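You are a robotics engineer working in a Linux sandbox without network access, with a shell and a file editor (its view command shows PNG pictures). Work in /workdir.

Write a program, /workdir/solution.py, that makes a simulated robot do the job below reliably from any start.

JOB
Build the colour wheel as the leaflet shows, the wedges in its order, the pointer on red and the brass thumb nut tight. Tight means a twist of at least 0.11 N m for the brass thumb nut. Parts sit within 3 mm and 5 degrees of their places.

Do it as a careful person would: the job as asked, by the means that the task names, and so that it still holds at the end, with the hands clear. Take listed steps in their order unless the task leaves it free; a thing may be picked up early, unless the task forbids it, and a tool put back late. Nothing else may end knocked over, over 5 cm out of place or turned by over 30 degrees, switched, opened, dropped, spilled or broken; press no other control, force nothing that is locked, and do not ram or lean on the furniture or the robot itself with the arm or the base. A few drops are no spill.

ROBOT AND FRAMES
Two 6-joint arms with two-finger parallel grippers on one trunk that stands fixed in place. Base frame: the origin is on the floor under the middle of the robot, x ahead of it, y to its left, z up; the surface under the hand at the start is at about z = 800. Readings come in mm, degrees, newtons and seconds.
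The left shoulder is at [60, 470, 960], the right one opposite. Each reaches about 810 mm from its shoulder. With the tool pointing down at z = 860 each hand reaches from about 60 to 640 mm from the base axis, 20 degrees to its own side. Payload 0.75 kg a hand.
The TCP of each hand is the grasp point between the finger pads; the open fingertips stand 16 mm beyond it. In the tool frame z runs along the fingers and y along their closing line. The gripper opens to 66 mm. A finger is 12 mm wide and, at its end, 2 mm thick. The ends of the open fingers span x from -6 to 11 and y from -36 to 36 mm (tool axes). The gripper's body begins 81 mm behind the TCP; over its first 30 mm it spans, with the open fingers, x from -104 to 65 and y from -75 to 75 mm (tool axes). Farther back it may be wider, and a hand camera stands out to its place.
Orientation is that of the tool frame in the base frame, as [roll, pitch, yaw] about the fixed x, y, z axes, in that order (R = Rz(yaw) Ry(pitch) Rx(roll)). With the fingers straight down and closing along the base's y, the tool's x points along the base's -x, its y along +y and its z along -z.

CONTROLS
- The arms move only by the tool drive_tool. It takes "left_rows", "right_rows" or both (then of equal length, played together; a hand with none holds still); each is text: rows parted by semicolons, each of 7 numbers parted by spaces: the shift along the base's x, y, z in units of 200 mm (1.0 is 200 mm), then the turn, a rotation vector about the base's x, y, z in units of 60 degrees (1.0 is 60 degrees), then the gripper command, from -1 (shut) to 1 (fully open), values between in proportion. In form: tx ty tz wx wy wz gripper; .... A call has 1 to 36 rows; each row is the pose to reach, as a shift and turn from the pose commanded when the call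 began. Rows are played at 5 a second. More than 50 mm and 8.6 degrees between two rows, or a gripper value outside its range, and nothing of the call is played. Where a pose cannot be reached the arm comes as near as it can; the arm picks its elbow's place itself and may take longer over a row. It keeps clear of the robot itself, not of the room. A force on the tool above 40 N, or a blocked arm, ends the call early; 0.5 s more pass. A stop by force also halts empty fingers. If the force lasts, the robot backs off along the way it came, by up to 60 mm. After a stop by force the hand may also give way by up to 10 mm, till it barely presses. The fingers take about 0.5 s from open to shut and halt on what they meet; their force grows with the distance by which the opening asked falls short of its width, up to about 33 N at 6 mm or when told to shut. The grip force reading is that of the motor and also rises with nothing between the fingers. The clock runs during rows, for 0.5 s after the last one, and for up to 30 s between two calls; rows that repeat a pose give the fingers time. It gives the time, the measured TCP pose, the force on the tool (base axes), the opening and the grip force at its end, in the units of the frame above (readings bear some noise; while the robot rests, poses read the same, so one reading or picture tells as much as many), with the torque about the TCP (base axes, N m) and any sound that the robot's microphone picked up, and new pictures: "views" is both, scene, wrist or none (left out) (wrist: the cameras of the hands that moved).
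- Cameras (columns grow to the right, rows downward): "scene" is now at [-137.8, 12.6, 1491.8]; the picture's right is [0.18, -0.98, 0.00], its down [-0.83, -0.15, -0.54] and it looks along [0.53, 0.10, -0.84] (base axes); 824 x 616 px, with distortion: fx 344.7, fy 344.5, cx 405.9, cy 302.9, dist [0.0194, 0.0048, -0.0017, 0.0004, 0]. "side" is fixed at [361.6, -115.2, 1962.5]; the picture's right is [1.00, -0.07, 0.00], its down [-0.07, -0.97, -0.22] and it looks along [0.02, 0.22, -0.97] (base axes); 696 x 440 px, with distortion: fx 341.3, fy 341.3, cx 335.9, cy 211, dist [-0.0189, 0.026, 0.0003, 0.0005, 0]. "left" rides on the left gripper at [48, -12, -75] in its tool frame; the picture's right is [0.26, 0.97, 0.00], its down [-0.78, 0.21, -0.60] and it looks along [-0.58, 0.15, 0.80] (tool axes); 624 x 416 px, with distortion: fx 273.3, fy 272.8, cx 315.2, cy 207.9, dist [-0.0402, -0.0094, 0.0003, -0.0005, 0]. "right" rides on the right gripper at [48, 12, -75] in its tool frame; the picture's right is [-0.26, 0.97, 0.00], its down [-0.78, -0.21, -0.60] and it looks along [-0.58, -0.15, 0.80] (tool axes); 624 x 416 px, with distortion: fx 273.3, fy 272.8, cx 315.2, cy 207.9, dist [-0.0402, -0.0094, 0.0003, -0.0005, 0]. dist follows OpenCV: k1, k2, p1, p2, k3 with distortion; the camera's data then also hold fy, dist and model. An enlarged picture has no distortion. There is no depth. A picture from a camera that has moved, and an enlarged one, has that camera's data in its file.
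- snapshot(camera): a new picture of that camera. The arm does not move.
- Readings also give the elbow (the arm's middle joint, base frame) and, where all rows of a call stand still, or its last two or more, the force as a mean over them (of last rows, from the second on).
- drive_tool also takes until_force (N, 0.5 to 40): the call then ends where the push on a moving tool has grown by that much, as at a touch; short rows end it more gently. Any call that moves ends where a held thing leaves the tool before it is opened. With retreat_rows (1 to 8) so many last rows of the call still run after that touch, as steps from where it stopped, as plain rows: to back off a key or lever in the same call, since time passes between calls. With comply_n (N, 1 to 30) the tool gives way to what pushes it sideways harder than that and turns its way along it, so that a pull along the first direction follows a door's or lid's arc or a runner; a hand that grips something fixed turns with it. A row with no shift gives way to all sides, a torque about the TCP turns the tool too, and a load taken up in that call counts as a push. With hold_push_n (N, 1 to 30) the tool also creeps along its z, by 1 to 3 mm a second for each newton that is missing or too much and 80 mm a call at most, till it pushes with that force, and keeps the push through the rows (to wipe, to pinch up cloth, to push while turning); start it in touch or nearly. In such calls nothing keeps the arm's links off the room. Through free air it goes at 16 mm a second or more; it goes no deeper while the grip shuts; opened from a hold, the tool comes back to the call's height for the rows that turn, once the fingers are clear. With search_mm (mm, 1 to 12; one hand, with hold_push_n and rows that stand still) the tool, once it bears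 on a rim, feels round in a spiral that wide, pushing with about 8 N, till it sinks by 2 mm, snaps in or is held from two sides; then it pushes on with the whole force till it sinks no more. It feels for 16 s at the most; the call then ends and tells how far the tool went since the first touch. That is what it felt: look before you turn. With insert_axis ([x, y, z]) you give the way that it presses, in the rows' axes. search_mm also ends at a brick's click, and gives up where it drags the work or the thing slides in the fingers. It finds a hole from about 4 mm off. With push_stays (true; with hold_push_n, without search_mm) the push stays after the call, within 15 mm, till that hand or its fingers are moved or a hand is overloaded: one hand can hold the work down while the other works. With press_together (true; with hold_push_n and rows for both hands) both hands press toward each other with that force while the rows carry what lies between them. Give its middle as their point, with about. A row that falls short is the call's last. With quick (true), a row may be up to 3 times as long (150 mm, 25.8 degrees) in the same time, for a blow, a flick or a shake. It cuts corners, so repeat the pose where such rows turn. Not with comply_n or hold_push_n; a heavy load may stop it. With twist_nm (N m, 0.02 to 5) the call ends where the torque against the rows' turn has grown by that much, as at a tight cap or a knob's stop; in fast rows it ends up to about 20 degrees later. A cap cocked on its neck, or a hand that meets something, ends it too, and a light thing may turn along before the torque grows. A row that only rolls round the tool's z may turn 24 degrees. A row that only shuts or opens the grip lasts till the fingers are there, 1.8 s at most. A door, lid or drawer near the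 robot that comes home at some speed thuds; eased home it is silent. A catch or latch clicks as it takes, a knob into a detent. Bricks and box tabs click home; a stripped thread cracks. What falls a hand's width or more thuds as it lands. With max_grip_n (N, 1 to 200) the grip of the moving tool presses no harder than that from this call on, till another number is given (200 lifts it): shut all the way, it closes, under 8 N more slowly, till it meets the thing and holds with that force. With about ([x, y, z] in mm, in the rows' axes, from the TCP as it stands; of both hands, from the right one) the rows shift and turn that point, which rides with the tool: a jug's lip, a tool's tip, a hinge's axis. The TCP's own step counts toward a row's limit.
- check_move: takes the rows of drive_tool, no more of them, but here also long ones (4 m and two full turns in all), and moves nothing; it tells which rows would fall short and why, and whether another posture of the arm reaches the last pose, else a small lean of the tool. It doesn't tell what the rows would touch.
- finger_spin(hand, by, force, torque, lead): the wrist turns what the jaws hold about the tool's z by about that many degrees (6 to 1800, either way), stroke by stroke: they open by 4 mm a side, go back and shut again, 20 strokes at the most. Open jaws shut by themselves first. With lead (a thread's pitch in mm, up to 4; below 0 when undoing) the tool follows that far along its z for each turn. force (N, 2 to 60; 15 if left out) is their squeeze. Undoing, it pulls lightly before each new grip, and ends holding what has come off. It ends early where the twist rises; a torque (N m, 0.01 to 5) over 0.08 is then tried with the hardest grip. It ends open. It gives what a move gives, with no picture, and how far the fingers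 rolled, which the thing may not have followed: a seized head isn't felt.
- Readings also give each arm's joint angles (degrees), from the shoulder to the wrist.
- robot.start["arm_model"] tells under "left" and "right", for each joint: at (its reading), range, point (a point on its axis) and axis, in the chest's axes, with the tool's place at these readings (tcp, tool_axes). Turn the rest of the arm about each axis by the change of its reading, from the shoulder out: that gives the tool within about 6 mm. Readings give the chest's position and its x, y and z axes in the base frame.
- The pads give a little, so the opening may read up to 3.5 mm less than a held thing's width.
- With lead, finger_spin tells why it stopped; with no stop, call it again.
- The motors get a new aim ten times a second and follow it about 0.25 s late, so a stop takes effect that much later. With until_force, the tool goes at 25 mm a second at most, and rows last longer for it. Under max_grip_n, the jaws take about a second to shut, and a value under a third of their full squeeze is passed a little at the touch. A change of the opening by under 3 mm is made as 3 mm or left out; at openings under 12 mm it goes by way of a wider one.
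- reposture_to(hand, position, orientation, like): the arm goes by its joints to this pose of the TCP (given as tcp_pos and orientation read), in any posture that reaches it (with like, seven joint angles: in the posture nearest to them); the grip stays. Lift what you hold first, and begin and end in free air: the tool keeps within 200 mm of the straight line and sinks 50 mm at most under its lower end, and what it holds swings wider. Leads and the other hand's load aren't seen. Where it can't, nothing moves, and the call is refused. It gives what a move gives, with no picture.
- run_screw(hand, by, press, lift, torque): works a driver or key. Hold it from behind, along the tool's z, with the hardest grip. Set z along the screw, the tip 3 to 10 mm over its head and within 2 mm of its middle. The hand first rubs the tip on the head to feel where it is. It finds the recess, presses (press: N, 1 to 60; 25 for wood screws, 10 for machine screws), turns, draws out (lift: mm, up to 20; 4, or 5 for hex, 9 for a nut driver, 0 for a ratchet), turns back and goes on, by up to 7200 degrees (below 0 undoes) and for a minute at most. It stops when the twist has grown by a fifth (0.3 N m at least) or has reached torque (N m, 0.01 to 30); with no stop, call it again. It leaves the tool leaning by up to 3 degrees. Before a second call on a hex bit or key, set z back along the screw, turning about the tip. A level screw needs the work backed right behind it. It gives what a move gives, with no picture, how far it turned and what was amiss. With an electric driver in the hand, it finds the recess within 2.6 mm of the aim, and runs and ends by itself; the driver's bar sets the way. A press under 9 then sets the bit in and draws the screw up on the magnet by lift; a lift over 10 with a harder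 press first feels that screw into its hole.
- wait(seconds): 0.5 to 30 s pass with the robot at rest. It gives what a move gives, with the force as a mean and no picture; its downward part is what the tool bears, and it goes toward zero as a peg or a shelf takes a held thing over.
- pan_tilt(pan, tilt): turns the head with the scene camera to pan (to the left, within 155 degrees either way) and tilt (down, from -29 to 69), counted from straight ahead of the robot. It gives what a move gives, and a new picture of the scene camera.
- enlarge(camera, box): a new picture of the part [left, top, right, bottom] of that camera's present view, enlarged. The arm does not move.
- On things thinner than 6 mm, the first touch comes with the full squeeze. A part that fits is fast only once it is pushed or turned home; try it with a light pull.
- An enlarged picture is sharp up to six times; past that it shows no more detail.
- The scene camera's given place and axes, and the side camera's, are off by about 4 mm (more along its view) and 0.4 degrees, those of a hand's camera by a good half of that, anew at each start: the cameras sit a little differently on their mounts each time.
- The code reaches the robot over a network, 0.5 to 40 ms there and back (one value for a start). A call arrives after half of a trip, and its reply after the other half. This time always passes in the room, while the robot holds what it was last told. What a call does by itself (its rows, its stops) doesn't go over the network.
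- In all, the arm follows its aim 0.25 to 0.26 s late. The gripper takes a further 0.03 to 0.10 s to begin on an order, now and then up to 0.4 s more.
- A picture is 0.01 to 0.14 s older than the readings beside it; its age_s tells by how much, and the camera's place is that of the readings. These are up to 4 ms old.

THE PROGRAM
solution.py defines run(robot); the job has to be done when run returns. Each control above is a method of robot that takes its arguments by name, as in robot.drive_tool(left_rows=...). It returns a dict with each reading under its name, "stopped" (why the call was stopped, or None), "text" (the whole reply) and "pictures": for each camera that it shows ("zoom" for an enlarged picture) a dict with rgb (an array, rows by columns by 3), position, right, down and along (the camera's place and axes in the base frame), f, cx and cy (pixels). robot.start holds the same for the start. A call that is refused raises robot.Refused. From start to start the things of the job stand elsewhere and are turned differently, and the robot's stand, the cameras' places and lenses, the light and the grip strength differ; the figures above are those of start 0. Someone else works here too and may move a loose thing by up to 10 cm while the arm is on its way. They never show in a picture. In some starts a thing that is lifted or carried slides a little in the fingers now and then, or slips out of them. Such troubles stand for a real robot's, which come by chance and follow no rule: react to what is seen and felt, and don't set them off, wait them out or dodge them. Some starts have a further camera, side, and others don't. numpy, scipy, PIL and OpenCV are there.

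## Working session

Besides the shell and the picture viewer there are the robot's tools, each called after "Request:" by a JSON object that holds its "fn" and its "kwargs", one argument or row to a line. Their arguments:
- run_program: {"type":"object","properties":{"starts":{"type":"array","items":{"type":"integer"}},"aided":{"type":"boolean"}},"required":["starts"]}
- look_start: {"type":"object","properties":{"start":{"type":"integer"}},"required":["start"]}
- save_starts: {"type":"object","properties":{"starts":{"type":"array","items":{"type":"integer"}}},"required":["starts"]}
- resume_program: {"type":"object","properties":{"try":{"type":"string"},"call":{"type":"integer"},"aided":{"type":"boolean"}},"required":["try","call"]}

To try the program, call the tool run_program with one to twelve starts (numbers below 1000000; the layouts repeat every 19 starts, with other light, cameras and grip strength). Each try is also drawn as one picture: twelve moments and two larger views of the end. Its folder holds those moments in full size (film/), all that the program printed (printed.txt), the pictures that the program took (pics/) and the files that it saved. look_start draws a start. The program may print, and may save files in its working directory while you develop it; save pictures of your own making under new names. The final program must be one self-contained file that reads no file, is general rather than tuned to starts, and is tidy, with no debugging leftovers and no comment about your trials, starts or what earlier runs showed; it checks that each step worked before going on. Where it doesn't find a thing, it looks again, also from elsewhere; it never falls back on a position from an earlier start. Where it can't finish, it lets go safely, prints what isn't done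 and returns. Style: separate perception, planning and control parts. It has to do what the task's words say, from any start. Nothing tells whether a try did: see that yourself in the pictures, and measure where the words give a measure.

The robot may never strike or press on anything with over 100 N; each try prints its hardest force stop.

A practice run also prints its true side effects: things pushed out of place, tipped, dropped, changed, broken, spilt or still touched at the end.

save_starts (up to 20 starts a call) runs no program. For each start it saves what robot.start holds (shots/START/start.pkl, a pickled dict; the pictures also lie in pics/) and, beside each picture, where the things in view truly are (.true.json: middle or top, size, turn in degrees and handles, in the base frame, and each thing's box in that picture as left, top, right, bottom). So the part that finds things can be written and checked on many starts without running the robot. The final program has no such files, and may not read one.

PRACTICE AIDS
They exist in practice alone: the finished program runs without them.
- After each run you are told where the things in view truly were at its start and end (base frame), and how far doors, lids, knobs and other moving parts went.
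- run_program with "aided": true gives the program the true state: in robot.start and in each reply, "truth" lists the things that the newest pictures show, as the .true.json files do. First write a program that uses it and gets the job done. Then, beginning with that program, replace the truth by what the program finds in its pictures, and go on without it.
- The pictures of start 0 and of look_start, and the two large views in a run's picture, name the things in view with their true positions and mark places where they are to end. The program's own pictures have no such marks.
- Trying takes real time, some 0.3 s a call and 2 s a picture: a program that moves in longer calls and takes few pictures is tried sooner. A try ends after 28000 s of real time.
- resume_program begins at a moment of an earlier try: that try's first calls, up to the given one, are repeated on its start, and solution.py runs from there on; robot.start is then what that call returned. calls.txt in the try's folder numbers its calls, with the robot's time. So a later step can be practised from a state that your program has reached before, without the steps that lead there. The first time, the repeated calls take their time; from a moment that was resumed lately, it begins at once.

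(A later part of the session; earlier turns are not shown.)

```bash
cd /workdir/dev; cat p_plan.py q_arm.py
```

```text
# =============================================================================
# Planning: grasps, places and routes
# =============================================================================

class Scene:
    """Where things are believed to be."""

    def __init__(self):
        self.parts = kit()
        self.tray = self.board = None

    def pose_of(self, part):
        return part.pose if part.on_tray is None else self.tray @ part.on_tray

    def obstacles(self, but=None):
        return [(TRAY, self.tray)] + [(part.solid, self.pose_of(part)) for part in self.parts
                                      if part is not but and self.pose_of(part) is not None]

    def level_at(self, point):
        """Height of what a loose thing at that place would lie on."""
        solids = [(BOARD.hulls[0], self.board), (TRAY.hulls[0], self.tray)]
        solids += [(part.solid.hulls[0], self.pose_of(part)) for part in self.parts
                   if part.on_tray is not None]
        return max([TABLE_Z] + [apply(pose, hull.corners)[:, 2].max() for hull, pose in solids
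                                if hull.distance(apply(inverse(pose), [*point[:2], pose[2, 3]])) < 0])

    def wheel(self, covers=()):
        """The tray with all that has been put on it."""
        return Model([(None, TRAY, np.eye(4))] + [(part.name, part.solid, part.on_tray)
                     for part in self.parts if part.on_tray is not None], covers)


def clearance(tool, gap, obstacles):
    """About how far the gripper stays from the obstacles."""
    fingers, least = finger_poses(tool, gap), np.inf
    corners = np.vstack([apply(finger, FINGER.corners) for finger in fingers])
    for solid, pose in obstacles:
        distance = np.linalg.norm(pose[:2, 3] - tool[:2, 3]) - solid.radius
        if distance < 220:
            least = min(least, BODY.distance(apply(inverse(tool) @ pose, solid.corners)).min() - 4)
        if distance < 90:
            least = min(least, solid.distance(apply(inverse(pose), corners)).min(),
                        *(FINGER.distance(apply(inverse(finger) @ pose, solid.probes)).min()
                          for finger in fingers))
    return min(least, apply(tool, BODY.corners)[:, 2].min() - BOARD_Z - 10)


def lowest_finger(tool, gap):
    return min(FINGER.lowest(finger) for finger in finger_poses(tool, gap))


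class Grasp:
    """A way to hold a part: the tool's pose in the part's frame."""

    def __init__(self, tool, width, cost=0.0):
        self.tool, self.width, self.cost = tool, width, cost


def grip_lines(solid):
    """Where a part can be pinched: middle, direction, width, deepest fingertip and cost."""
    if solid is WEDGE:
        return [((0, 0, 4.5), heading(a), WEDGE_LENGTH, -1.5, 0.0) for a in (0, 180)] + [
            ((0, 0, 0), side * UP, WEDGE_HEIGHT, -np.inf, 2.0) for side in (1, -1)]
    if solid is POINTER:
        return [((-23.5, 0, 1.5), heading(a), 18.0, -3.5, 0.6 * (a > 0)) for a in (90, -90)] + [
            ((0, 0, 1.5), heading(a + b), 30.0, -3.5, 0.5 + abs(b) / 50)
            for a in (90, -90) for b in (0, 25, -25)]
    if solid is HUB:
        return [((0, 0, 4), heading(90), 2 * HUB_RADIUS, -3.0, 0.0)]
    return [((0, 0, -1.5), heading(90), 2 * NUT_RADIUS, -7.5, 0.0)]


def grasps_of(solid):
    """Each grip line, with the tool leant around it in steps."""
    grasps = []
    for middle, closing, width, deepest, cost in grip_lines(solid):
        along = -UP if abs(closing[2]) < 0.5 else heading(0)
        upright_tool = make_pose(np.column_stack([np.cross(closing, along), closing, along]), middle)
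        for lean in np.arange(-180.0, 180.0, 5.0):
            pad_x = 2.5 if solid is NUT else PAD_X
            tool = upright_tool @ turn([0, lean, 0]) @ shift(-pad_x, 0, 6.0 - TIP_Z)
            tool[2, 3] += max(deepest - lowest_finger(tool, width), 0.0)
            grasps.append(Grasp(tool, width, cost))
    return grasps


GRASPS = {solid: grasps_of(solid) for solid in (WEDGE, HUB, POINTER, NUT)}
RIGHTS_ITSELF = {WEDGE: 45.0, HUB: 35.0, POINTER: 35.0, NUT: 60.0}
YAWS = np.array([turn_z(yaw) for yaw in range(0, 360, 15)])
ENTRY_PLAY = 4.0
REGRASP_COST = 2.0


def wedge_entry(tilt, outward=0.0, raised_by=0.0):
    """A wedge relative to its seat, with its wide end tilted up about the narrow one."""
    edge = np.array([-WEDGE_LENGTH / 2, 0, -WEDGE_HEIGHT / 2])
    return shift(outward, 0, raised_by) @ turn_about(edge, [0, -tilt, 0])


def entries(part):
    """Poses, relative to its seat, in which a part can be put in, and their costs."""
    if part.solid is WEDGE:
        tilts, costs = (8, 4, 13, 18), (0.0, 0.8, 0.8, 3.0)
        return np.array([wedge_entry(tilt, ENTRY_PLAY) for tilt in tilts]), np.array(costs)
    poses = YAWS if part.round else np.eye(4)[None]
    return poses, np.zeros(len(poses))


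def clockwise_room(possible):
    """From each of the YAWS, how far one can turn clockwise through the possible ones."""
    runs = np.cumprod([np.roll(possible, steps) for steps in range(14)], axis=0).sum(axis=0)
    return np.maximum(runs - 1, 0) * 360.0 / len(YAWS)


class Step:
    """One carry: which arm takes the part how, and where it puts it."""

    def __init__(self, cost=np.inf, **fields):
        self.cost = cost
        self.arm = self.grasp = self.take = self.gap = self.entry = self.sweep = self.spot = None
        self.__dict__.update(fields)

    def then(self, cost, **fields):
        return Step(**{**self.__dict__, **fields, "cost": self.cost + cost})


def cheapest(steps):
    return min(steps, key=lambda step: step.cost, default=Step())


def by_cost(costs, count):
    """Indices of the lowest finite costs, in rising order."""
    order = np.argsort(costs, axis=None)[:count]
    return [np.unravel_index(i, costs.shape) for i in order if np.isfinite(costs.flat[i])]


class Planner:
    """Chooses how to get one part from where it is to its seat."""

    def __init__(self, scene, arms, part):
        self.scene, self.arms, self.part = scene, arms, part
        self.obstacles = scene.obstacles(but=part)
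        self._seatings = {}

    def picking(self, arm, grasp, pose):
        """The best way for that arm to get that grasp on the part at that pose."""
        skews = np.array([0, 7, -7, 14, -14])
        pad = [0, 0, TIP_Z - 6]
        spins = YAWS if self.part.round else np.eye(4)[None]
        tools = pose @ spins[:, None] @ grasp.tool @ np.array([turn_about(pad, [s, 0, 0]) for s in skews])
        if lean_of(tools).min() > 52:
            return Step()
        costs = arm.kin.strain(tools) + (skews / 7) ** 2 + grasp.cost
        floor, best = self.part.solid.lowest(pose) + 1.2, Step()
        for index in by_cost(costs, 30):
            for play, penalty in ((18, 0.0), (12, 0.4), (7, 1.5)):
                if costs[index] + penalty >= best.cost:
                    break
                gap = min(grasp.width + play, FULL_GAP)
                lift = max(floor - lowest_finger(tools[index], gap), 0.0)
                take = shift(lift * UP) @ tools[index]
                room = clearance(take, gap, self.obstacles)
                if lift < 5 and room > -2:
                    cost = costs[index] + penalty + (lift / 2.5) ** 2 + 4 * ramp(room, 4, -2) ** 2
                    best = cheapest([best, Step(cost, arm=arm, grasp=grasp, take=take, gap=gap)])
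        return best

    def seating(self, arm, grasp):
        """The best way to put the part on its seat with that grasp."""
        if (arm, grasp) not in self._seatings:
            poses, costs = entries(self.part)
            tools = self.scene.tray @ self.part.seat @ poses @ grasp.tool
            costs = costs + arm.kin.strain(tools)
            sweeps = np.zeros(len(costs))
            if self.part.solid is NUT:
                sweeps = clockwise_room(np.isfinite(costs))
                costs = costs * 0.3 + (lean_of(tools) / 20) ** 2 + 6 * ramp(sweeps, 150, 0) ** 2
            clear = (Step(costs[index], entry=poses[index], sweep=sweeps[index])
                     for index in by_cost(costs, 12)
                     if clearance(tools[index], grasp.width + 8, self.obstacles) > 0.5)
            self._seatings[arm, grasp] = next(clear, Step())
        return self._seatings[arm, grasp]

    def spots(self):
        """Level poses on the free stretches of the board, by place and by yaw."""
        solid, spots = self.part.solid, []
        size = 25.0 if solid is POINTER else solid.radius
        for x, y in itertools.product(np.arange(-80, 81, 20), np.arange(-360, 361, 20)):
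            place = apply(self.scene.board, [x, y, BOARD_SIZE[2] / 2 - solid.lowest(np.eye(4))])
            if all(other.distance(apply(inverse(pose), [[*place[:2], pose[2, 3]]]))[0] > 0.7 * size + 6
                   for other, pose in self.obstacles):
                spots.append(shift(place) @ YAWS)
        return np.array(spots)

    def onward(self, spots):
        """For each spot, the cost of taking the part from there to its seat, and by what grasp."""
        costs, ways = np.full(spots.shape[:2], np.inf), np.empty(spots.shape[:2], object)
        for arm, grasp in itertools.product(self.arms, GRASPS[self.part.solid]):
            if lean_of(grasp.tool) < 46 and np.isfinite(self.seating(arm, grasp).cost):
                cost = arm.kin.strain(spots @ grasp.tool) + grasp.cost + self.seating(arm, grasp).cost
                if self.part.round:
                    cost[:] = cost.min(axis=1, keepdims=True)
                ways[cost < costs] = Step(arm=arm, grasp=grasp)
                costs = np.minimum(costs, cost)
        return costs, ways

    def releases(self, grasp):
        """Attitudes in which to let go of the part on the board, and their costs."""
        lean, limit = lean_of(grasp.tool), RIGHTS_ITSELF[self.part.solid]
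        for tilt in (0, 15, 30, 45, 60, 90, 120):
            if 0 <= lean - tilt < 50:
                attitude = turn(tilt * unit(np.cross(grasp.tool[:3, 2], -UP)))
                rise = self.part.solid.lowest(np.eye(4)) - self.part.solid.lowest(attitude)
                yield shift(rise * UP) @ attitude, (tilt / 25) ** 2 + 8.0 * (tilt > limit)

    def by_the_board(self, holds, ceiling):
        """The best way to set the part down, to be taken again by a better grasp."""
        spots = self.spots()
        if not len(spots):
            return Step()
        onward, ways = self.onward(spots)
        onward = np.minimum(onward, 30.0) + REGRASP_COST
        options = []
        for hold in sorted(holds, key=lambda hold: hold.cost)[:40]:
            for release, cost in self.releases(hold.grasp):
                if hold.cost + cost + onward.min() < ceiling:
                    costs = cost + onward + hold.arm.kin.strain(spots @ (release @ hold.grasp.tool))
                    options += [(hold.then(costs[index], spot=spots[index] @ release), index)
                                for index in by_cost(costs, 60)]
        best = Step(ceiling)
        for step, index in sorted(options, key=lambda option: option[0].cost)[:400]:
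            if step.cost >= best.cost:
                break
            if self.has_room(step.spot, step.grasp):
                way = ways[index]
                crowded = way and not self.part.round and not self.has_room(spots[index], way.grasp)
                best = cheapest([best, step.then(6.0 if crowded else 0.0)])
        return best if best.arm else Step()

    def has_room(self, pose, grasp):
        points = apply(pose, self.part.solid.probes)
        return (all(solid.distance(apply(inverse(other), points)).min() > 8
                    for solid, other in self.obstacles)
                and clearance(pose @ grasp.tool, grasp.width + 16, self.obstacles) > 5)

    def finish(self, holds):
        """Straight to the seat if that is easy, else by way of the board."""
        seatings = [self.seating(hold.arm, hold.grasp) for hold in holds]
        direct = cheapest(hold.then(seating.cost, entry=seating.entry, sweep=seating.sweep)
                          for hold, seating in zip(holds, seatings))
        if direct.cost < REGRASP_COST + 1.0:
            return direct
        return cheapest([direct, self.by_the_board(holds, direct.cost)])

    def free_spot(self, arm):
        """A place on the board that is near the tool and well away from everything."""
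        places = [apply(self.scene.board, [x, y, 0]) for x in range(-40, 61, 20) for y in range(-360, 361, 20)]

        def cost(place):
            room = min(np.linalg.norm(pose[:2, 3] - place[:2]) - solid.radius for solid, pose in self.obstacles)
            lean = lean_of(arm.kin.within_reach(shift(place + 40 * UP) @ DOWN))
            return np.linalg.norm(place - arm.tool[:3, 3]) / 10 + lean + 3 * max(60 - room, 0)
        return min(places, key=cost)

    def nudging(self, pose):
        """The best way to shut the fingers around the pointer's tip, when it is at that pose."""
        steps = []
        for arm, yaw, lean in itertools.product(self.arms, (0, 180), range(-40, 41, 5)):
            tool = pose @ shift(44, 0, 0) @ turn_z(yaw) @ DOWN @ turn([0, lean, 0]) @ shift(-PAD_X, 0, 3 - TIP_Z)
            if clearance(tool, 50, self.obstacles) > 2:
                steps.append(Step(float(arm.kin.strain(tool)), arm=arm, take=tool))
        best = cheapest(steps)
        return best if np.isfinite(best.cost) else Step()

    def from_rest(self):
        holds = [self.picking(arm, grasp, self.part.pose)
                 for arm in self.arms for grasp in GRASPS[self.part.solid]]
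        return self.finish([hold for hold in holds if hold.arm])

    def from_hand(self, arm, grasp):
        return self.finish([Step(0.0, arm=arm, grasp=grasp)])


def route(kin, start, goal, load, obstacles):
    """Poses from start to goal that carry the load's points low, but over all in the way."""
    first, last = kin.solve(kin.as_read(np.array([start, goal])))
    count = int(max(np.linalg.norm(goal[:3, 3] - start[:3, 3]) / 8, np.abs(last - first).max() / 3)) + 2
    path = [make_pose(kin.truly(kin.forward(first + share * (last - first)))[:3, :3],
                      start[:3, 3] + share * (goal[:3, 3] - start[:3, 3]))
            for share in np.linspace(0, 1, count)]
    points = np.array([apply(pose, load) for pose in path])
    floor = np.full(points.shape[:2], BOARD_Z + 32.0)
    for solid, pose in obstacles:
        for hull in solid.hulls:
            corners = apply(pose, hull.corners)
            middle = corners[:, :2].mean(axis=0)
            radius = np.linalg.norm(corners[:, :2] - middle, axis=1).max()
            over = np.linalg.norm(points[..., :2] - middle, axis=-1) < radius + 18
            floor[over] = np.maximum(floor[over], corners[:, 2].max() + 11)
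    lifts = np.maximum((floor - points[..., 2]).max(axis=1), 0.0)
    steps = np.arange(count)
    lifts = (lifts[None] - 6.0 * np.abs(steps[:, None] - steps[None])).max(axis=1)
    lifted = [kin.within_reach(shift(lift * UP) @ pose, 8.0) for lift, pose in zip(lifts, path)]
    return lifted + [goal]


def upright_over(kin, point, wrist, spare=14.0):
    """The tool with its origin at a point, as upright as the arm can be there, at that wrist roll."""
    raised_tool = kin.within_reach(shift(point + 16 * UP) @ DOWN, spare)
    tool = make_pose(raised_tool[:3, :3], point)
    return tool @ turn_z(wrist - kin.solve(kin.as_read(tool))[5])


# =============================================================================
# Control: one arm
# =============================================================================

class Trouble(Exception):
    """A step did not go as planned."""


class Arm:
    """Moves one soft arm accurately, and looks through its camera."""

    LEAST_STEP = np.array([0.03, 0.03, 0.06, 0.10, 0.10, 0.15])
    SCATTER = np.array([0.07, 0.10, 0.15, 0.12, 0.12, 0.12])

    def __init__(self, robot, name):
        self.robot, self.name = robot, name
        self.kin = Kinematics(robot.start["arm_model"][name],
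                              np.array(robot.start["chest position"]))
        self.side = np.sign(self.kin.shoulder[1])
        self.note(robot.start)
        self.lens = View(robot.start["pictures"][name])
        self.mount = self.given_mount = inverse(self.read) @ self.lens.pose
        self.grip = 1.0
        self.lag_trim = np.zeros((2, 6))
        self.lose_aim()

    def note(self, reply):
        turned = Rotation.from_euler("xyz", reply[self.name + "_orientation"], degrees=True)
        self.read = make_pose(turned.as_matrix(), reply[self.name + "_tcp_pos"])
        self.gap = reply[self.name + "_finger_gap"]
        self.reply = reply

    @property
    def tool(self):
        return self.kin.truly(self.read)

    def look(self, around=None, radius=0.0):
        """A picture of the hand's camera; enlarged around a point, if one is given."""
        if around is None:
            picture = self.robot.snapshot(camera=self.name)["pictures"][self.name]
        else:
            points = around + radius * np.vstack([np.eye(3), -np.eye(3)])
            box = self.lens.box(apply(self.lens.pose @ inverse(self.tool @ self.mount), points))
            picture = self.robot.enlarge(camera=self.name, box=box)["pictures"]["zoom"]
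        view = View(picture)
        self.read = view.pose @ inverse(self.given_mount)
        self.place(view)
        return view

    def place(self, view):
        """Put a picture just taken where the camera is believed to be."""
        view.pose = self.tool @ self.mount
        view.covers = [(FINGER, pose) for pose in finger_poses(self.tool, self.gap)]

    def lag(self, angles):
        """How far each joint's aim has to be ahead of it, going backward and going forward."""
        _, shoulder, elbow = np.radians(angles[:3])
        reach = self.kin.upper * np.sin(shoulder) + self.kin.fore * np.sin(shoulder + elbow)
        return self.lag_trim + [[-0.13, -0.15 - 0.005 * reach, -0.8, -0.18, -0.22, -0.17],
                                [0.13, 0.4 - 0.0014 * reach, 0.1, 0.18, 0.18, 0.17]]

    def lose_aim(self):
        angles = self.kin.solve(self.read)
        self.aim, self.aim_known = self.kin.forward(angles + self.lag(angles).mean(axis=0)), False

    def regain_aim(self):
        """Give the motors an absolute aim, since rows only ever count from the last one."""
        self.lose_aim()
        euler = Rotation.from_matrix(self.aim[:3, :3]).as_euler("xyz", degrees=True)
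        self.note(self.robot.reposture_to(hand=self.name, position=self.aim[:3, 3].tolist(),
                                          orientation=euler.tolist()))
        self.aim_known = True

    def play(self, aims, turn_limit=8.4, **options):
        """Send aims as rows, in as many calls as they need."""
        rows, last = [], self.aim
        for aim in aims:
            move, rotvec = difference(aim, last)
            count = int(max(np.linalg.norm(move) / 48, np.linalg.norm(rotvec) / turn_limit)) + 1
            rows += [blend(last, aim, (i + 1) / count) for i in range(count)]
            last = aim
        for first in range(0, len(rows), 36):
            batch = rows[first:first + 36]
            text = ";".join(" ".join(f"{v:.6f}" for v in (*move / 200, *rotvec / 60, self.grip))
                            for move, rotvec in (difference(row, self.aim) for row in batch))
            self.note(self.robot.drive_tool(**{self.name + "_rows": text}, **options))
            self.aim = batch[-1]
            short = [key for key in self.reply if "out of reach" in key]
            if self.reply["stopped"] or short:
                self.aim, self.aim_known = self.read, False
                raise Trouble(f"the {self.name} arm stopped early: {self.reply['stopped'] or short[0]}")

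    def steer(self, targets, free=True):
        """Take the joints through these angles, each aimed ahead by its friction and its load."""
        start, aim = self.kin.solve(self.read), self.kin.solve(self.aim)
        at, way, aims, joints = start, np.full(6, -1), [], np.arange(6)
        for angles in targets:
            moves = np.abs(angles - at) > self.LEAST_STEP
            way = np.where(moves, angles > at, way)
            lag = self.lag(angles)[way, joints]
            if not aims:
                aims.append(np.where(moves, aim + 0.85 * (at + lag - aim), aim))
            at, aim = np.where(moves, angles, at), np.where(moves, angles + lag, aim)
            aims.append(aim)
        self.play([self.kin.forward(angles) for angles in aims + [aim]])
        if free and self.aim_known:
            miss = np.clip(at - self.kin.solve(self.read), -0.5, 0.5)
            self.lag_trim[way, joints] += 0.4 * miss * (way >= 0)
            self.lag_trim = np.clip(self.lag_trim, -6 * self.SCATTER, 6 * self.SCATTER)

    def follow(self, path, speed, free=True):
        """Go along a path of poses at up to so many millimetres a row, easing in and out."""
        path = [self.tool, *path]
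        spans = [max(np.linalg.norm(move), 4.5 * np.linalg.norm(rotvec), 1e-6)
                 for move, rotvec in map(difference, path[1:], path)]
        marks, done, poses = np.r_[0, np.cumsum(spans)], 0.0, []
        while done < marks[-1]:
            left = marks[-1] - done
            done = min(done + min(speed, 3.0 + done, 1.2 + 0.55 * left), marks[-1])
            i = min(np.searchsorted(marks, done, side="right"), len(spans)) - 1
            poses.append(blend(path[i], path[i + 1], (done - marks[i]) / spans[i]))
        self.steer(self.kin.solve(self.kin.as_read(np.array(poses))), free)

    def line(self, goal, speed=8.0, free=True):
        self.follow([goal], speed, free)

    def settle(self, goal, tolerance=0.7, tries=5, weights=(1.0, 1.0, 0.45, 0.7, 0.7, 1.1)):
        """Work the tool onto the goal with the fewest joints, since each moves only in jerks."""
        weights = np.array(weights)
        for _ in range(tries):
            error = weights * np.concatenate(difference(goal, self.tool))
            if np.linalg.norm(error) < 1.3 * tolerance and np.linalg.norm(error[:2]) < tolerance:
                return
            angles = self.kin.solve(self.read)
            slopes = weights[:, None] * np.column_stack([np.concatenate(difference(
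                self.kin.truly(self.kin.forward(angles + 0.1 * unit_step)), self.tool)) / 0.1
                for unit_step in np.eye(6)])
            noise = np.square(slopes * self.SCATTER).sum(axis=0)
            choices = []
            for used in np.array(list(itertools.product((0, 1), repeat=6))[1:]):
                step = np.linalg.solve((slopes * used).T @ (slopes * used) + 0.02 * np.eye(6),
                                       (slopes * used).T @ error)
                step *= np.abs(step) > self.LEAST_STEP
                if step.any():
                    choices.append((np.sum((error - slopes @ step) ** 2) + noise @ (step != 0), step))
            if not choices:
                return
            self.steer([angles + min(choices, key=lambda choice: choice[0])[1]])

    def bear(self, push):
        """Without moving, aim the shoulder so many mm beyond where the tool would start to sink."""
        angles = self.kin.solve(self.read)
        lag = self.lag(angles)
        aim = angles + lag.mean(axis=0)
        reach = np.linalg.norm((self.read[:3, 3] - self.kin.shoulder)[:2])
        aim[1] = angles[1] + lag[1, 1] + np.degrees(push / reach)
        self.play([self.kin.forward(aim)])

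    def set_gap(self, gap):
        self.grip = float(np.clip(2 * gap / FULL_GAP - 1, -1, 1))
        self.play([self.aim] * 2)

    def shut(self, force=200):
        self.grip = -1.0
        self.play([self.aim] * 2, max_grip_n=force)

    def rise(self, height):
        self.line(self.kin.within_reach(shift(height * UP) @ self.tool, 9.0))

    def roll(self, angle, step, **options):
        """Turn the wrist alone, so many degrees a row."""
        count = int(abs(angle) / step) + 1
        self.play([self.aim @ turn_z(angle * (i + 1) / count) for i in range(count)], 23.5, **options)

    def roll_to(self, wrist):
        self.roll(wrist - self.kin.solve(self.aim)[5], 23)

    def wind(self, angle, twist):
        """Roll until the twist has grown by so much; tells whether it has."""
        try:
            self.roll(angle, 20, twist_nm=twist)
        except Trouble:
            if "torque" not in str(self.reply["stopped"]):
                raise
            return True
        return False

    def twist(self):
        """The torque with which the wrist, at rest, presses clockwise."""
        readings = []
        for _ in range(2):
            self.play([self.aim] * 2)
            readings.append(-self.read[:3, 2] @ self.reply[self.name + "_torque"])
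        LOG("twist", self, readings)
        return np.mean(readings)
```

```bash
cd /workdir/dev; cat a_geom.py b_shapes.py k_kin.py dbg.py y0.py z_run.py
```

```text
"""Build the colour wheel: eight wedges, the hub, the pointer and the thumb nut.

Lengths are in mm and angles in degrees. A pose is a 4 x 4 matrix, in the robot's
base frame unless its name says otherwise.
"""
import copy
import itertools

import cv2
import numpy as np
from scipy.spatial import ConvexHull
from scipy.spatial.transform import Rotation


# =============================================================================
# Geometry
# =============================================================================

UP = np.array([0.0, 0.0, 1.0])


def unit(v):
    v = np.asarray(v, float)
    return v / np.maximum(np.linalg.norm(v, axis=-1, keepdims=True), 1e-12)


def wrap(angle):
    return (angle + 180.0) % 360.0 - 180.0


def heading(angle):
    return np.array([np.cos(np.radians(angle)), np.sin(np.radians(angle)), 0.0])


def bearing(v):
    return np.degrees(np.arctan2(v[1], v[0]))


def make_pose(rotation=None, position=None):
    pose = np.eye(4)
    if rotation is not None:
        pose[:3, :3] = rotation
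    if position is not None:
        pose[:3, 3] = position
    return pose


def shift(x, y=None, z=None):
    return make_pose(position=x if y is None else (x, y, z))


def turn(rotvec):
    return make_pose(cv2.Rodrigues(np.radians(np.asarray(rotvec, float)))[0])


def turn_z(angle):
    return turn(UP * angle)


def turn_about(point, rotvec):
    return shift(point) @ turn(rotvec) @ shift(-np.asarray(point))


def inverse(pose):
    rotation = pose[:3, :3].T
    return make_pose(rotation, -rotation @ pose[:3, 3])


def apply(pose, points):
    return np.asarray(points, float) @ pose[:3, :3].T + pose[:3, 3]


def rotvec_of(pose):
    return Rotation.from_matrix(pose[:3, :3]).as_rotvec(degrees=True)


def difference(goal, pose):
    """Shift and turn, about the base's axes, that take pose to goal."""
    return goal[:3, 3] - pose[:3, 3], rotvec_of(goal @ inverse(pose))


def angle_between(a, b):
    return np.degrees(np.arccos(np.clip(unit(a) @ unit(b), -1.0, 1.0)))


def swing(a, b):
    """Rotation vector of the least turn that takes direction a to direction b."""
    return unit(np.cross(a, b)) * angle_between(a, b)


def tilt_of(pose):
    return angle_between(pose[:3, 2], UP)


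def yaw_of(pose):
    return bearing(pose[:3, 0])


def levelled(pose):
    return turn_about(pose[:3, 3], swing(pose[:3, 2], UP)) @ pose


def blend(a, b, share):
    move, rotvec = difference(b, a)
    return make_pose(turn(share * rotvec)[:3, :3] @ a[:3, :3], a[:3, 3] + share * move)


def circle(radius, count=48, start=0.0):
    angles = np.radians(start + np.arange(count) * 360.0 / count)
    return radius * np.column_stack([np.cos(angles), np.sin(angles)])


def octagon(apothem):
    return circle(apothem / np.cos(np.pi / 8), 8, -22.5)


# =============================================================================
# Solids
# =============================================================================

SHARP, SMOOTH, HOLE, RIM, OUTLINE, CREASE = range(6)


class Hull:
    """A convex solid, kept as its corners and its face planes."""

    def __init__(self, corners):
        self.corners = np.asarray(corners, float)
        planes = ConvexHull(self.corners).equations
        self.planes = planes[np.unique(planes.round(4), axis=0, return_index=True)[1]]

    def distance(self, points):
        """About how far outside the solid the points lie (below zero inside)."""
        return (points @ self.planes[:, :3].T + self.planes[:, 3]).max(axis=-1)

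    def hides(self, eye, points, grow):
        """Which points the solid, grown by so much, covers from the eye."""
        start = self.planes[:, :3] @ eye + self.planes[:, 3] - grow
        slope = (points - eye) @ self.planes[:, :3].T
        cross = -start / np.where(np.abs(slope) < 1e-9, 1e-9, slope)
        enter = np.where(slope <= -1e-9, cross, 0.0).max(axis=1)
        leave = np.where(slope > -1e-9, cross, 1.0).min(axis=1)
        return np.maximum(enter, 0) < np.minimum(leave, 1)


def raised(outline, z):
    return np.column_stack([outline, np.full(len(outline), z)])


def prism_hull(outline, low, high):
    return Hull(np.vstack([raised(outline, low), raised(outline, high)]))


def edge_rows(a, b, first, second, kind, spacing):
    """Samples along an edge: point, tangent, the two faces' normals and the kind."""
    length = np.linalg.norm(b - a)
    margin = 1.5 if length > 8 else 0.0
    count = max(1, round((length - 2 * margin) / spacing))
    steps = margin + (np.arange(count) + 0.5) * (length - 2 * margin) / count
    return [np.r_[a + step * unit(b - a), unit(b - a), first, second, kind] for step in steps]


def prism_rows(outline, low, high, spacing, hole=0.0):
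    """Edge samples of an anticlockwise outline drawn out along z."""
    starts = raised(outline, 0.0)
    ends = np.roll(starts, -1, axis=0)
    normals = np.cross(unit(ends - starts), UP)
    rows = []
    for z, lid in ((low, -UP), (high, UP)):
        for a, b, normal in zip(starts, ends, normals):
            rows += edge_rows(a + z * UP, b + z * UP, lid, normal, SHARP, spacing)
        if hole:
            rows += [np.r_[hole * d + z * UP, np.cross(UP, d), lid, -d, HOLE]
                     for d in raised(circle(1.0, 16), 0.0)]
    for corner, before, after in zip(starts, np.roll(normals, 1, axis=0), normals):
        if np.cross(before, after)[2] > 0:
            rows += edge_rows(corner + low * UP, corner + high * UP, before, after,
                              SHARP if before @ after < 0.8 else SMOOTH, spacing)
    return rows


class Edges:
    """The edge samples that an eye can see, in the solid's frame."""

    def __init__(self, points, tangents, outward, kinds):
        self.points, self.tangents, self.outward, self.kinds = points, tangents, outward, kinds

    def only(self, keep):
        return Edges(self.points[keep], self.tangents[keep], self.outward[keep], self.kinds[keep])

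    def moved(self, pose):
        return Edges(apply(pose, self.points), self.tangents @ pose[:3, :3].T,
                     self.outward @ pose[:3, :3].T, self.kinds)


class Solid:
    """A rigid thing: samples of its edges, and the convex pieces that it is made of."""

    def __init__(self, rows, hulls, bevel=0.0):
        rows = np.array(rows)
        self.points, self.tangents, self.first, self.second = np.split(rows[:, :12], 4, axis=1)
        self.kinds = rows[:, 12].astype(int)
        self.hulls, self.bevel = hulls, bevel
        self.corners = np.vstack([hull.corners for hull in hulls])
        self.probes = np.vstack([self.points, self.corners])
        self.radius = np.linalg.norm(self.corners, axis=1).max()

    def edges(self, eye):
        sight = unit(eye - self.points)
        first, second = (np.sum(sight * normal, axis=1) for normal in (self.first, self.second))
        outline = (self.kinds <= SMOOTH) & ((first > 0) != (second > 0))
        crease = (self.kinds == SHARP) & (np.minimum(first, second) > 0.12)
        hole = (self.kinds == HOLE) & (first > 0.3)
        rim = (self.kinds == RIM) & ((second < 0) | (second > 0.3))
        outward = self.first + self.second
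        graze = unit(np.cross(self.tangents, sight))
        graze *= np.sign(np.sum(graze * outward, axis=1))[:, None]
        corner = outward / (1 + np.sum(self.first * self.second, axis=1))[:, None]
        rounding = np.where(outline[:, None], graze, unit(outward)) - corner
        points = self.points + self.bevel * rounding * (outline | crease)[:, None]
        kinds = np.where(outline, OUTLINE, np.where(crease, CREASE, self.kinds))
        edges = Edges(points, self.tangents, np.where(outline[:, None], graze, self.second), kinds)
        edges = edges.only(outline | crease | hole | rim)
        if len(self.hulls) > 1 or rim.any():
            edges = edges.only(~self.hides(eye, edges.points, -self.bevel - 0.3))
        return edges

    def hides(self, eye, points, grow):
        return np.any([hull.hides(eye, points, grow) for hull in self.hulls], axis=0)

    def distance(self, points):
        return np.min([hull.distance(points) for hull in self.hulls], axis=0)

    def lowest(self, pose):
        return apply(pose, self.corners)[:, 2].min()

    def highest(self, pose):
        return apply(pose, self.corners)[:, 2].max()


# =============================================================================
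# The kit, and what the leaflet shows
# =============================================================================

TABLE_Z = 800.0
WORK_AREA = np.array([[130.0, -720.0], [780.0, 720.0]])
BOARD_SIZE = np.array([224.0, 800.0, 9.0])
BOARD_Z = TABLE_Z + BOARD_SIZE[2]
PLATE = 15.0
WALL = 6.0
POST_SHOULDER, POST_TOP = 38.0, 53.0
TRAY_APOTHEM = 96.0
POCKET_IN, POCKET_OUT = 42.9, 91.35
WEDGE_LENGTH, WEDGE_NARROW, WEDGE_HEIGHT = 47.0, 15.5, 22.0
HUB_RADIUS, HUB_HEIGHT = 25.0, 28.0
POINTER_HEIGHT = 10.0
NUT_RADIUS, NUT_HEAD, NUT_COLLAR = 14.0, 10.0, 6.0
NUT_PITCH, THREAD_LENGTH = 1.25, 8.0
WEDGE_ORDER = ("red", "orange", "yellow", "green", "teal", "blue", "purple", "pink")


def tray_solid():
    """The wheel's base: origin on the post's axis at the pockets' floor, x toward red."""
    spoke = 1.35 / np.cos(np.pi / 8)
    pocket = [(x, side * (x * np.tan(np.pi / 8) - spoke)) for x, side in
              ((POCKET_IN, -1), (POCKET_OUT, -1), (POCKET_OUT, 1), (POCKET_IN, 1))]
    loops = [apply(turn_z(45 * i), raised(pocket, WALL)) for i in range(8)]
    loops += [raised(octagon(39.3), WALL), raised(octagon(TRAY_APOTHEM)[::-1], WALL)]
    rows = [row for loop in loops for a, b in zip(loop, np.roll(loop, -1, axis=0))
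            for row in edge_rows(a, b, UP, np.cross(UP, unit(b - a)), RIM, 4.0)]
    return Solid(rows, [prism_hull(octagon(TRAY_APOTHEM), -PLATE, WALL),
                        prism_hull(octagon(6.0), 0.0, POST_SHOULDER),
                        prism_hull(octagon(4.0), POST_SHOULDER, POST_TOP)])


def wedge_solid():
    """Origin in the middle, x toward the wide end."""
    x, half = WEDGE_LENGTH / 2, WEDGE_HEIGHT / 2
    wide = WEDGE_NARROW + WEDGE_LENGTH * np.tan(np.pi / 8)
    outline = [(-x, -WEDGE_NARROW), (x, -wide), (x, wide), (-x, WEDGE_NARROW)]
    return Solid(prism_rows(outline, -half, half, 3.0), [prism_hull(outline, -half, half)], 0.8)


def hub_solid():
    half = HUB_HEIGHT / 2
    return Solid(prism_rows(circle(HUB_RADIUS), -half, half, 3.0),
                 [prism_hull(circle(HUB_RADIUS, 24), -half, half)], 0.6)


def pointer_solid():
    """Origin in the middle of the hole, x toward the tip."""
    half = POINTER_HEIGHT / 2
    arc = np.array([15.0 * heading(angle)[:2] for angle in np.linspace(36.87, 143.13, 10)])
    tail, tip = [(-34, 9), (-34, -9)], [(66, -1.5), (66, 1.5)]
    pieces = [circle(15.0, 16), tail + [(0, -9), (0, 9)], tip + [(12, 9), (12, -9)]]
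    return Solid(prism_rows([*tip, *arc, *tail, *-arc], -half, half, 3.0, hole=6.5),
                 [prism_hull(piece, -half, half) for piece in pieces])


def nut_solid():
    """Origin in the middle of the knurled head, the collar below it."""
    half = NUT_HEAD / 2
    head = prism_rows(circle(NUT_RADIUS, 36), -half, half, 2.0, hole=4.3)
    collar = prism_rows(circle(8.0, 24), -half - NUT_COLLAR, -half, 2.0, hole=4.3)
    rows = ([row for row in head if row[12] != HOLE or row[2] > 0]
            + [row for row in collar if row[2] < -half])
    return Solid(rows, [prism_hull(circle(NUT_RADIUS, 24), -half, half),
                        prism_hull(circle(8.0, 16), -half - NUT_COLLAR, -half)], 1.0)


def board_solid():
    x, y, z = BOARD_SIZE / 2
    outline = [(-x, -y), (x, -y), (x, y), (-x, y)]
    return Solid(prism_rows(outline, -z, z, 8.0), [prism_hull(outline, -z, z)])


TRAY, WEDGE, HUB, POINTER, NUT, BOARD = (
    tray_solid(), wedge_solid(), hub_solid(), pointer_solid(), nut_solid(), board_solid())


class Part:
    """A piece of the kit: its shape, its place on the tray, and where it was last seen."""

    def __init__(self, name, solid, seat):
        self.name, self.solid, self.seat = name, solid, seat
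        self.round = solid in (HUB, NUT)
        self.pose = None
        self.on_tray = None


def kit():
    """The parts in the leaflet's order: red at the far side, then clockwise, then the stack."""
    ring = shift((POCKET_IN + POCKET_OUT) / 2, 0, WEDGE_HEIGHT / 2)
    nut_z = HUB_HEIGHT + POINTER_HEIGHT + NUT_COLLAR + NUT_HEAD / 2
    return [Part(name, WEDGE, turn_z(-45 * i) @ ring) for i, name in enumerate(WEDGE_ORDER)] + [
        Part("hub", HUB, shift(0, 0, HUB_HEIGHT / 2)),
        Part("pointer", POINTER, shift(0, 0, HUB_HEIGHT + POINTER_HEIGHT / 2)),
        Part("nut", NUT, shift(0, 0, nut_z))]


# =============================================================================
# The gripper
# =============================================================================

FULL_GAP = 66.0
TIP_Z = 16.1
PAD_X = 3.6
FINGER_TIP = np.array([(-1.3, 0, TIP_Z), (8.6, 0, TIP_Z), (8.6, 1.5, TIP_Z), (-1.3, 1.5, TIP_Z)])
FINGER_WAIST = np.array([(-9.2, 0, -20), (19.0, 0, -20), (15.8, 16.8, -20), (-6.0, 16.8, -20)])
FINGER_ROOT = np.array([(-17, 3, -56), (24, 3, -56), (26, 34, -56), (-17, 34, -56)])
KNUCKLE = np.array([(x, y, z) for x in (-17, 27) for y in (6, 36) for z in (-42, -81)], float)


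def finger_solid():
    """The finger on the +y side, in the tool's frame, with the gripper shut."""
    rows = (edge_rows(FINGER_TIP[0], FINGER_WAIST[0], UP, UP, SHARP, 2.0)
            + edge_rows(FINGER_TIP[0], FINGER_TIP[1], UP, UP, SHARP, 1.0)
            + edge_rows(FINGER_TIP[2], FINGER_WAIST[2], UP, UP, SHARP, 2.0))
    return Solid(rows, [Hull(np.vstack([FINGER_TIP, FINGER_WAIST])),
                        Hull(np.vstack([FINGER_WAIST, FINGER_ROOT])), Hull(KNUCKLE)])


FINGER = finger_solid()
BODY = Hull(list(itertools.product((-104, 65), (-75, 75), (-81, -140))))


def finger_poses(tool, gap):
    """Frames of the two fingers; the second is the mirror image of the first."""
    return [tool @ np.diag([1.0, side, 1.0, 1.0]) @ shift(0, gap / 2, 0) for side in (1, -1)]


# =============================================================================
# Planning: what an arm can reach
# =============================================================================

DOWN = make_pose(np.diag([-1.0, 1.0, -1.0]))


def lean_of(tools):
    """How far the fingers are from pointing straight down."""
    return np.degrees(np.arccos(np.clip(-tools[..., 2, 2], -1.0, 1.0)))


class Kinematics:
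    """One arm: waist, shoulder, elbow, forearm roll, wrist pitch and wrist roll.

    Angles are counted so that zero is the arm stretched straight up. The motors' readings
    miss the tool's true pose by an error that turns with the waist.
    """

    def __init__(self, model, chest):
        real = [i for i, axis in enumerate(model["axis"]) if np.any(axis)]
        points = np.array(model["point"], float)[real] + chest
        upper = points[2] - points[1]
        self.shoulder = points[1]
        self.upper = np.linalg.norm(upper)
        self.fore = np.linalg.norm(points[4] - points[2])
        self.hand = np.linalg.norm(np.add(model["tcp"], chest) - points[4])
        mirror = np.sign(model["axis"][0][2])
        ahead = heading(mirror * model["at"][0])
        crank = np.degrees(np.arctan2(upper @ ahead, upper[2])) - model["at"][1]
        limits = (np.array(model["range"], float)[real].T * [mirror, 1, 1, mirror, 1, mirror]
                  + [0, crank, -crank, 0, 0, 0])
        self.low, self.high = limits.min(axis=0), limits.max(axis=0)
        self.low[4] = 12.0
        self.turn_error, self.shift_error = np.eye(3), np.zeros(3)

    def forward(self, angles):
        pose = shift(self.shoulder)
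        lengths = (0, self.upper, self.fore, 0, self.hand, 0)
        for angle, axis, length in zip(angles, (2, 1, 1, 2, 1, 2), lengths):
            pose = pose @ turn(np.eye(3)[axis] * angle) @ shift(0, 0, length)
        return pose

    def wrist(self, poses):
        return poses[..., :3, 3] - self.hand * poses[..., :3, 2] - self.shoulder

    def solve(self, poses):
        """Joint angles for poses as the motors read them, elbow up."""
        x, y, z = np.moveaxis(self.wrist(poses), -1, 0)
        cosine = np.clip((x * x + y * y + z * z - self.upper ** 2 - self.fore ** 2)
                         / (2 * self.upper * self.fore), -1, 1)
        waist, elbow = np.arctan2(y, x), np.arccos(cosine)
        shoulder = (np.arctan2(np.hypot(x, y), z)
                    - np.arctan2(self.fore * np.sin(elbow), self.upper + self.fore * cosine))
        pitch = shoulder + elbow
        side = np.stack([-np.sin(waist), np.cos(waist), 0 * waist], axis=-1)
        along = np.stack([np.cos(waist) * np.sin(pitch), np.sin(waist) * np.sin(pitch),
                          np.cos(pitch)], axis=-1)
        r = np.stack([np.cross(side, along), side, along], axis=-2) @ poses[..., :3, :3]
        return np.degrees(np.stack(
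            [waist, shoulder, elbow, np.arctan2(r[..., 1, 2], r[..., 0, 2]),
             np.arccos(np.clip(r[..., 2, 2], -1, 1)), np.arctan2(r[..., 2, 1], -r[..., 2, 0])], -1))

    def waist_axes(self, poses):
        ahead = unit((poses[..., :3, 3] - self.shoulder) * [1, 1, 0])
        return np.stack([ahead, np.cross(UP, ahead), UP + 0 * ahead], axis=-1)

    def offset(self, poses, axes, turn_error, shift_error):
        moved = np.array(poses)
        moved[..., :3, :3] = axes @ turn_error @ np.swapaxes(axes, -1, -2) @ poses[..., :3, :3]
        moved[..., :3, 3] += axes @ shift_error
        return moved

    def as_read(self, poses):
        return self.offset(poses, self.waist_axes(poses), self.turn_error.T, -self.shift_error)

    def truly(self, read):
        pose = read
        for _ in range(3):
            pose = self.offset(read, self.waist_axes(pose), self.turn_error, self.shift_error)
        return pose

    def calibrate(self, read, pose):
        """Take it that the tool is at this pose when the motors read so."""
        axes = self.waist_axes(pose)
        self.turn_error = axes.T @ pose[:3, :3] @ read[:3, :3].T @ axes
        self.shift_error = axes.T @ (pose[:3, 3] - read[:3, 3])

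    def spare_reach(self, poses):
        return self.upper + self.fore - np.linalg.norm(self.wrist(self.as_read(poses)), axis=-1)

    def strain(self, poses):
        """A cost for working at these poses: infinite where the arm cannot."""
        spare, lean = self.spare_reach(poses), lean_of(poses)
        angles = self.solve(self.as_read(poses))
        room = np.minimum(angles - self.low, self.high - angles).min(axis=-1)
        cost = (lean / 30) ** 2 + 1.5 * ramp(spare, 35, 10) ** 2 + ramp(room, 25, 6) ** 2
        return np.where((spare > 10) & (room > 6) & (lean < 52), cost, np.inf)

    def within_reach(self, pose, spare=12.0):
        """The pose, leant back toward the shoulder as far as the arm needs."""
        axis = self.waist_axes(pose)[:, 1]
        for lean in np.arange(0.0, 60.0, 0.5):
            leant = turn_about(pose[:3, 3], -lean * axis) @ pose
            if self.spare_reach(leant) >= spare:
                break
        return leant
import pickle,time,traceback
np.set_printoptions(precision=1,suppress=True,linewidth=220)
_N=[0]; _TXT=open('log.txt','w'); _CLOCK=[0]
def say(*a):
    print(*a,file=_TXT,flush=True)
def tname(part): return {'hub':'grey hub','pointer':'white pointer','nut':'brass thumb nut'}.get(part.name,part.name+' wedge')
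def _save(tag,view,models,extra=None):
    _N[0]+=1; n='d%03d_%s'%(_N[0],tag); im=np.ascontiguousarray(view.raw['rgb'][:,:,::-1]).copy()
    for v,m,T,col in models:
        for _,e,px,nr in m.visible(v,T):
            for u in px: cv2.circle(im,tuple(u.round().astype(int)),1,col,-1)
    cv2.imwrite(n+'.jpg',im)
    p=dict(view.raw); p['rgb']=cv2.imencode('.png',p['rgb'])[1]
    pickle.dump(dict(pic=p,pose=view.pose,covers=[c[1] for c in view.covers],**(extra or {})),open(n+'.pkl','wb')); return _N[0]
_vi=View.__init__
def _init(s,p): _vi(s,p); s.raw=p
View.__init__=_init
def D(a,b): d,w=difference(a,b); return '%s %s'%(d,w)
def LOG(kind,*a):
    if kind=='survey': part,m,f=a; say('survey',part.name,'%.2f'%m,f and f.pose[:3,3],f and '%.0f'%tilt_of(f.pose))
    if kind=='plan':
        part,s=a; say('== plan',part.name,s.arm and s.arm.name,'%.1f'%s.cost,'take lean %.0f gap %.0f'%(lean_of(s.take),s.gap) if s.take is not None else '','spot %s tilt %.0f'%(s.spot[:3,3],tilt_of(s.spot)) if s.spot is not None else 'seat')
    if kind=='tray':
        j,arm,v,f,cov=a; n=_save('tray',v,[(v,j.scene.wheel(cov),f.pose,(0,255,0))],dict(tray=j.scene.tray,fit=f.pose,tool=arm.tool,on={p.name:p.on_tray for p in j.scene.parts},load=j.load and j.load.name,held=j.held)); say(n,'tray',arm.name[0],'%.2f %d'%(f.support,f.count),D(f.pose,j.scene.tray),'t',arm.reply['clock'])
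    if kind=='part':
        arm,v,p,m,f=a; n=_save(p.name,v,[(v,model_of(p),f.pose,(0,255,0))],dict(name=p.name,prior=p.pose,fit=f.pose)); say(n,'part',p.name,'%.2f/%.2f'%(m,f.support),f.pose[:3,3],'tilt %.1f'%tilt_of(f.pose),D(f.pose,p.pose))
    if kind=='held':
        j,arm,v,m,f=a; n=_save('held_'+j.load.name,v,[(v,model_of(j.load),arm.tool@f.pose,(255,255,0))],dict(name=j.load.name,tool=arm.tool,prior=j.held,fit=f.pose)); say(n,'held','%.2f/%.2f %d'%(m,f.support,f.count),f.pose[:3,3],D(f.pose,j.held),'gap',arm.gap)
    if kind=='at': arm,T=a; say('   at',D(arm.tool,T),'F',arm.reply[arm.name+'_ft_force'])
    if kind=='shut': arm,w=a; say('   shut',arm.gap,w,arm.reply[arm.name+'_grip_force'])
    if kind=='snap':
        j,arm,tag=a; v=arm.look(); cov=[(j.load.solid,arm.tool@j.held)]; f=track_tray(v,j.scene,cov); m,h=track_held(v,j.load,arm.tool,j.held,False)
        rel=inverse(f.pose@j.load.seat)@arm.tool@h.pose
        n=_save(tag,v,[(v,j.scene.wheel(cov),f.pose,(0,255,0)),(v,model_of(j.load),arm.tool@h.pose,(255,255,0))],dict(name=j.load.name,tray=f.pose,tool=arm.tool,held=h.pose,on={p.name:p.on_tray for p in j.scene.parts})); say(n,tag,'rel',D(rel,np.eye(4)),'traymove',(f.pose-j.scene.tray)[:3,3],'%.2f %.2f'%(f.support,m),'F',arm.reply[arm.name+'_ft_force'])
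    if kind=='seat':
        v,sc,p,tray,cov,m,f,off=a; n=_save('seat_'+p.name,v,[(v,model_of(p,cov),f.pose,(0,255,0))],dict(name=p.name,tray=tray,fit=f.pose,on={p.name:p.on_tray for p in sc.parts})); say(n,'SEAT',p.name,'%.2f/%.2f'%(m,f.support),'off %.1f'%off,D(inverse(tray@p.seat)@f.pose,np.eye(4)))
    if kind=='wheel':
        j,v,f=a; n=_save('wheel',v,[(v,j.scene.wheel(),f.pose,(0,255,0))],dict(fit=f.pose,on={p.name:p.on_tray for p in j.scene.parts})); say(n,'wheel %.2f %d'%(f.support,f.count),f.pose[:3,3],'yaw %.1f'%yaw_of(f.pose))
    if kind=='sighting':
        v,p,m,f=a; n=_save('sight_'+p.name,v,[(v,model_of(p),f.pose,(0,255,0))] if f else [],dict(name=p.name)); say(n,'sighting',p.name,'%.2f'%m,f and f.pose[:3,3],f and '%.0f'%tilt_of(f.pose))
    if kind=='step':
        j,s=a; checkpoint(j,s.__name__)
    if kind=='trouble': say('TROUBLE',a[0])
    if kind=='twist':
        arm,r=a; say('   twist %.3f %.3f'%tuple(r),'lag %.2f'%(arm.kin.solve(arm.aim)-arm.kin.solve(arm.read))[5],'Fz',arm.reply[arm.name+'_ft_force'][2],'gap',arm.gap,arm.tool[:3,3])
    if kind=='nut':
        arm,tag=a; r=arm.reply; h=arm.name; say('   nut',tag,'q6 %.0f lean %.1f Tw %.2f Fz %.1f gap %.1f'%(arm.kin.solve(arm.read)[5],lean_of(arm.tool),arm.read[:3,2]@r[h+'_torque'],r[h+'_ft_force'][2],arm.gap),arm.tool[:3,3])
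    if kind=='say': say(*a)
class Spy:
    def __init__(s,robot,n=0): s._r=robot; s.n=n; s.start=robot.start; s.Refused=robot.Refused
    def __getattr__(s,name):
        f=getattr(s._r,name)
        def g(**k):
            r=f(**k); s.n+=1
            for key in r:
                if 'sound' in key or 'heard' in key: say('   SOUND',s.n,name,r[key])
            if r.get('stopped'): say('   STOP',s.n,name,r['stopped'])
            return r
        return g
def checkpoint(job,tag=''):
    st=dict(parts=[(p.pose,p.on_tray) for p in job.scene.parts],tray=job.scene.tray,board=job.scene.board,busy=job.busy and job.busy.name,load=job.load and job.load.name,held=job.held,cal=[a.name for a in job.calibrated],
      extra={k:v for k,v in job.__dict__.items() if k not in('robot','scene','arms','busy','load','held','calibrated','hub','pointer','nut')},
      arms=[{**{k:v for k,v in a.__dict__.items() if k not in('robot','kin','lens','reply')},'kin':a.kin.__dict__,'lens':{**a.lens.raw,'rgb':a.lens.raw['rgb'].shape},'reply':{k:v for k,v in a.reply.items() if k!='pictures'}} for a in job.arms])
    pickle.dump(st,open('ck_%d.pkl'%job.robot.n,'wb')); say('CHECKPOINT',job.robot.n,tag,'t',max(a.reply['clock'] for a in job.arms),'cpu %.0f'%time.process_time())
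def restore(robot,run,n):
    import glob
    st=pickle.load(open(glob.glob('/workdir/runs/%s/ck_%d.pkl'%(run,n))[0],'rb')); job=Job.__new__(Job); job.robot=Spy(robot,n); job.scene=Scene(); job.arms=[]
    for p,(a,b) in zip(job.scene.parts,st['parts']): p.pose,p.on_tray=a,b
    job.scene.tray,job.scene.board=st['tray'],st['board']; job.__dict__.update(st['extra']); job.hub,job.pointer,job.nut=job.scene.parts[-3:]
    for d in st['arms']:
        a=Arm.__new__(Arm); k=Kinematics.__new__(Kinematics); k.__dict__.update(d['kin']); a.__dict__.update(d); a.kin=k; a.lens=View({**d['lens'],'rgb':np.zeros(d['lens']['rgb'],np.uint8)}); a.robot=job.robot; job.arms.append(a)
    job.calibrated=[a for a in job.arms if a.name in st['cal']]
    job.busy={a.name:a for a in job.arms}.get(st['busy']); job.load={p.name:p for p in job.scene.parts}.get(st['load']); job.held=st['held']; return job
def finish(job):
    try: job.build()
    except Exception: say(traceback.format_exc()); print('CRASH'); job.troubled=True
    job.leave(); print('undone',job.undone()); say('END undone',job.undone(),'cpu %.0f'%time.process_time())
def run(robot):
    job=Job(Spy(robot)); finish(job)
    if LEAFLET:
        p=robot.pan_tilt(pan=0,tilt=35)['pictures']['scene']; h=View(p); x,y=job.scene.board[:2,3]
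        cv2.imwrite('leaflet.jpg',job.zoom(h,np.array([x+480,y,960.]),(40,330,170)).raw['rgb'][:,:,::-1])
LEAFLET=True
def run(robot):
    job = Job(robot)
    job.build()
    job.leave()
    undone = job.undone()
    print("Not done: " + "; ".join(undone) + "." if undone else "The colour wheel is built.")
```

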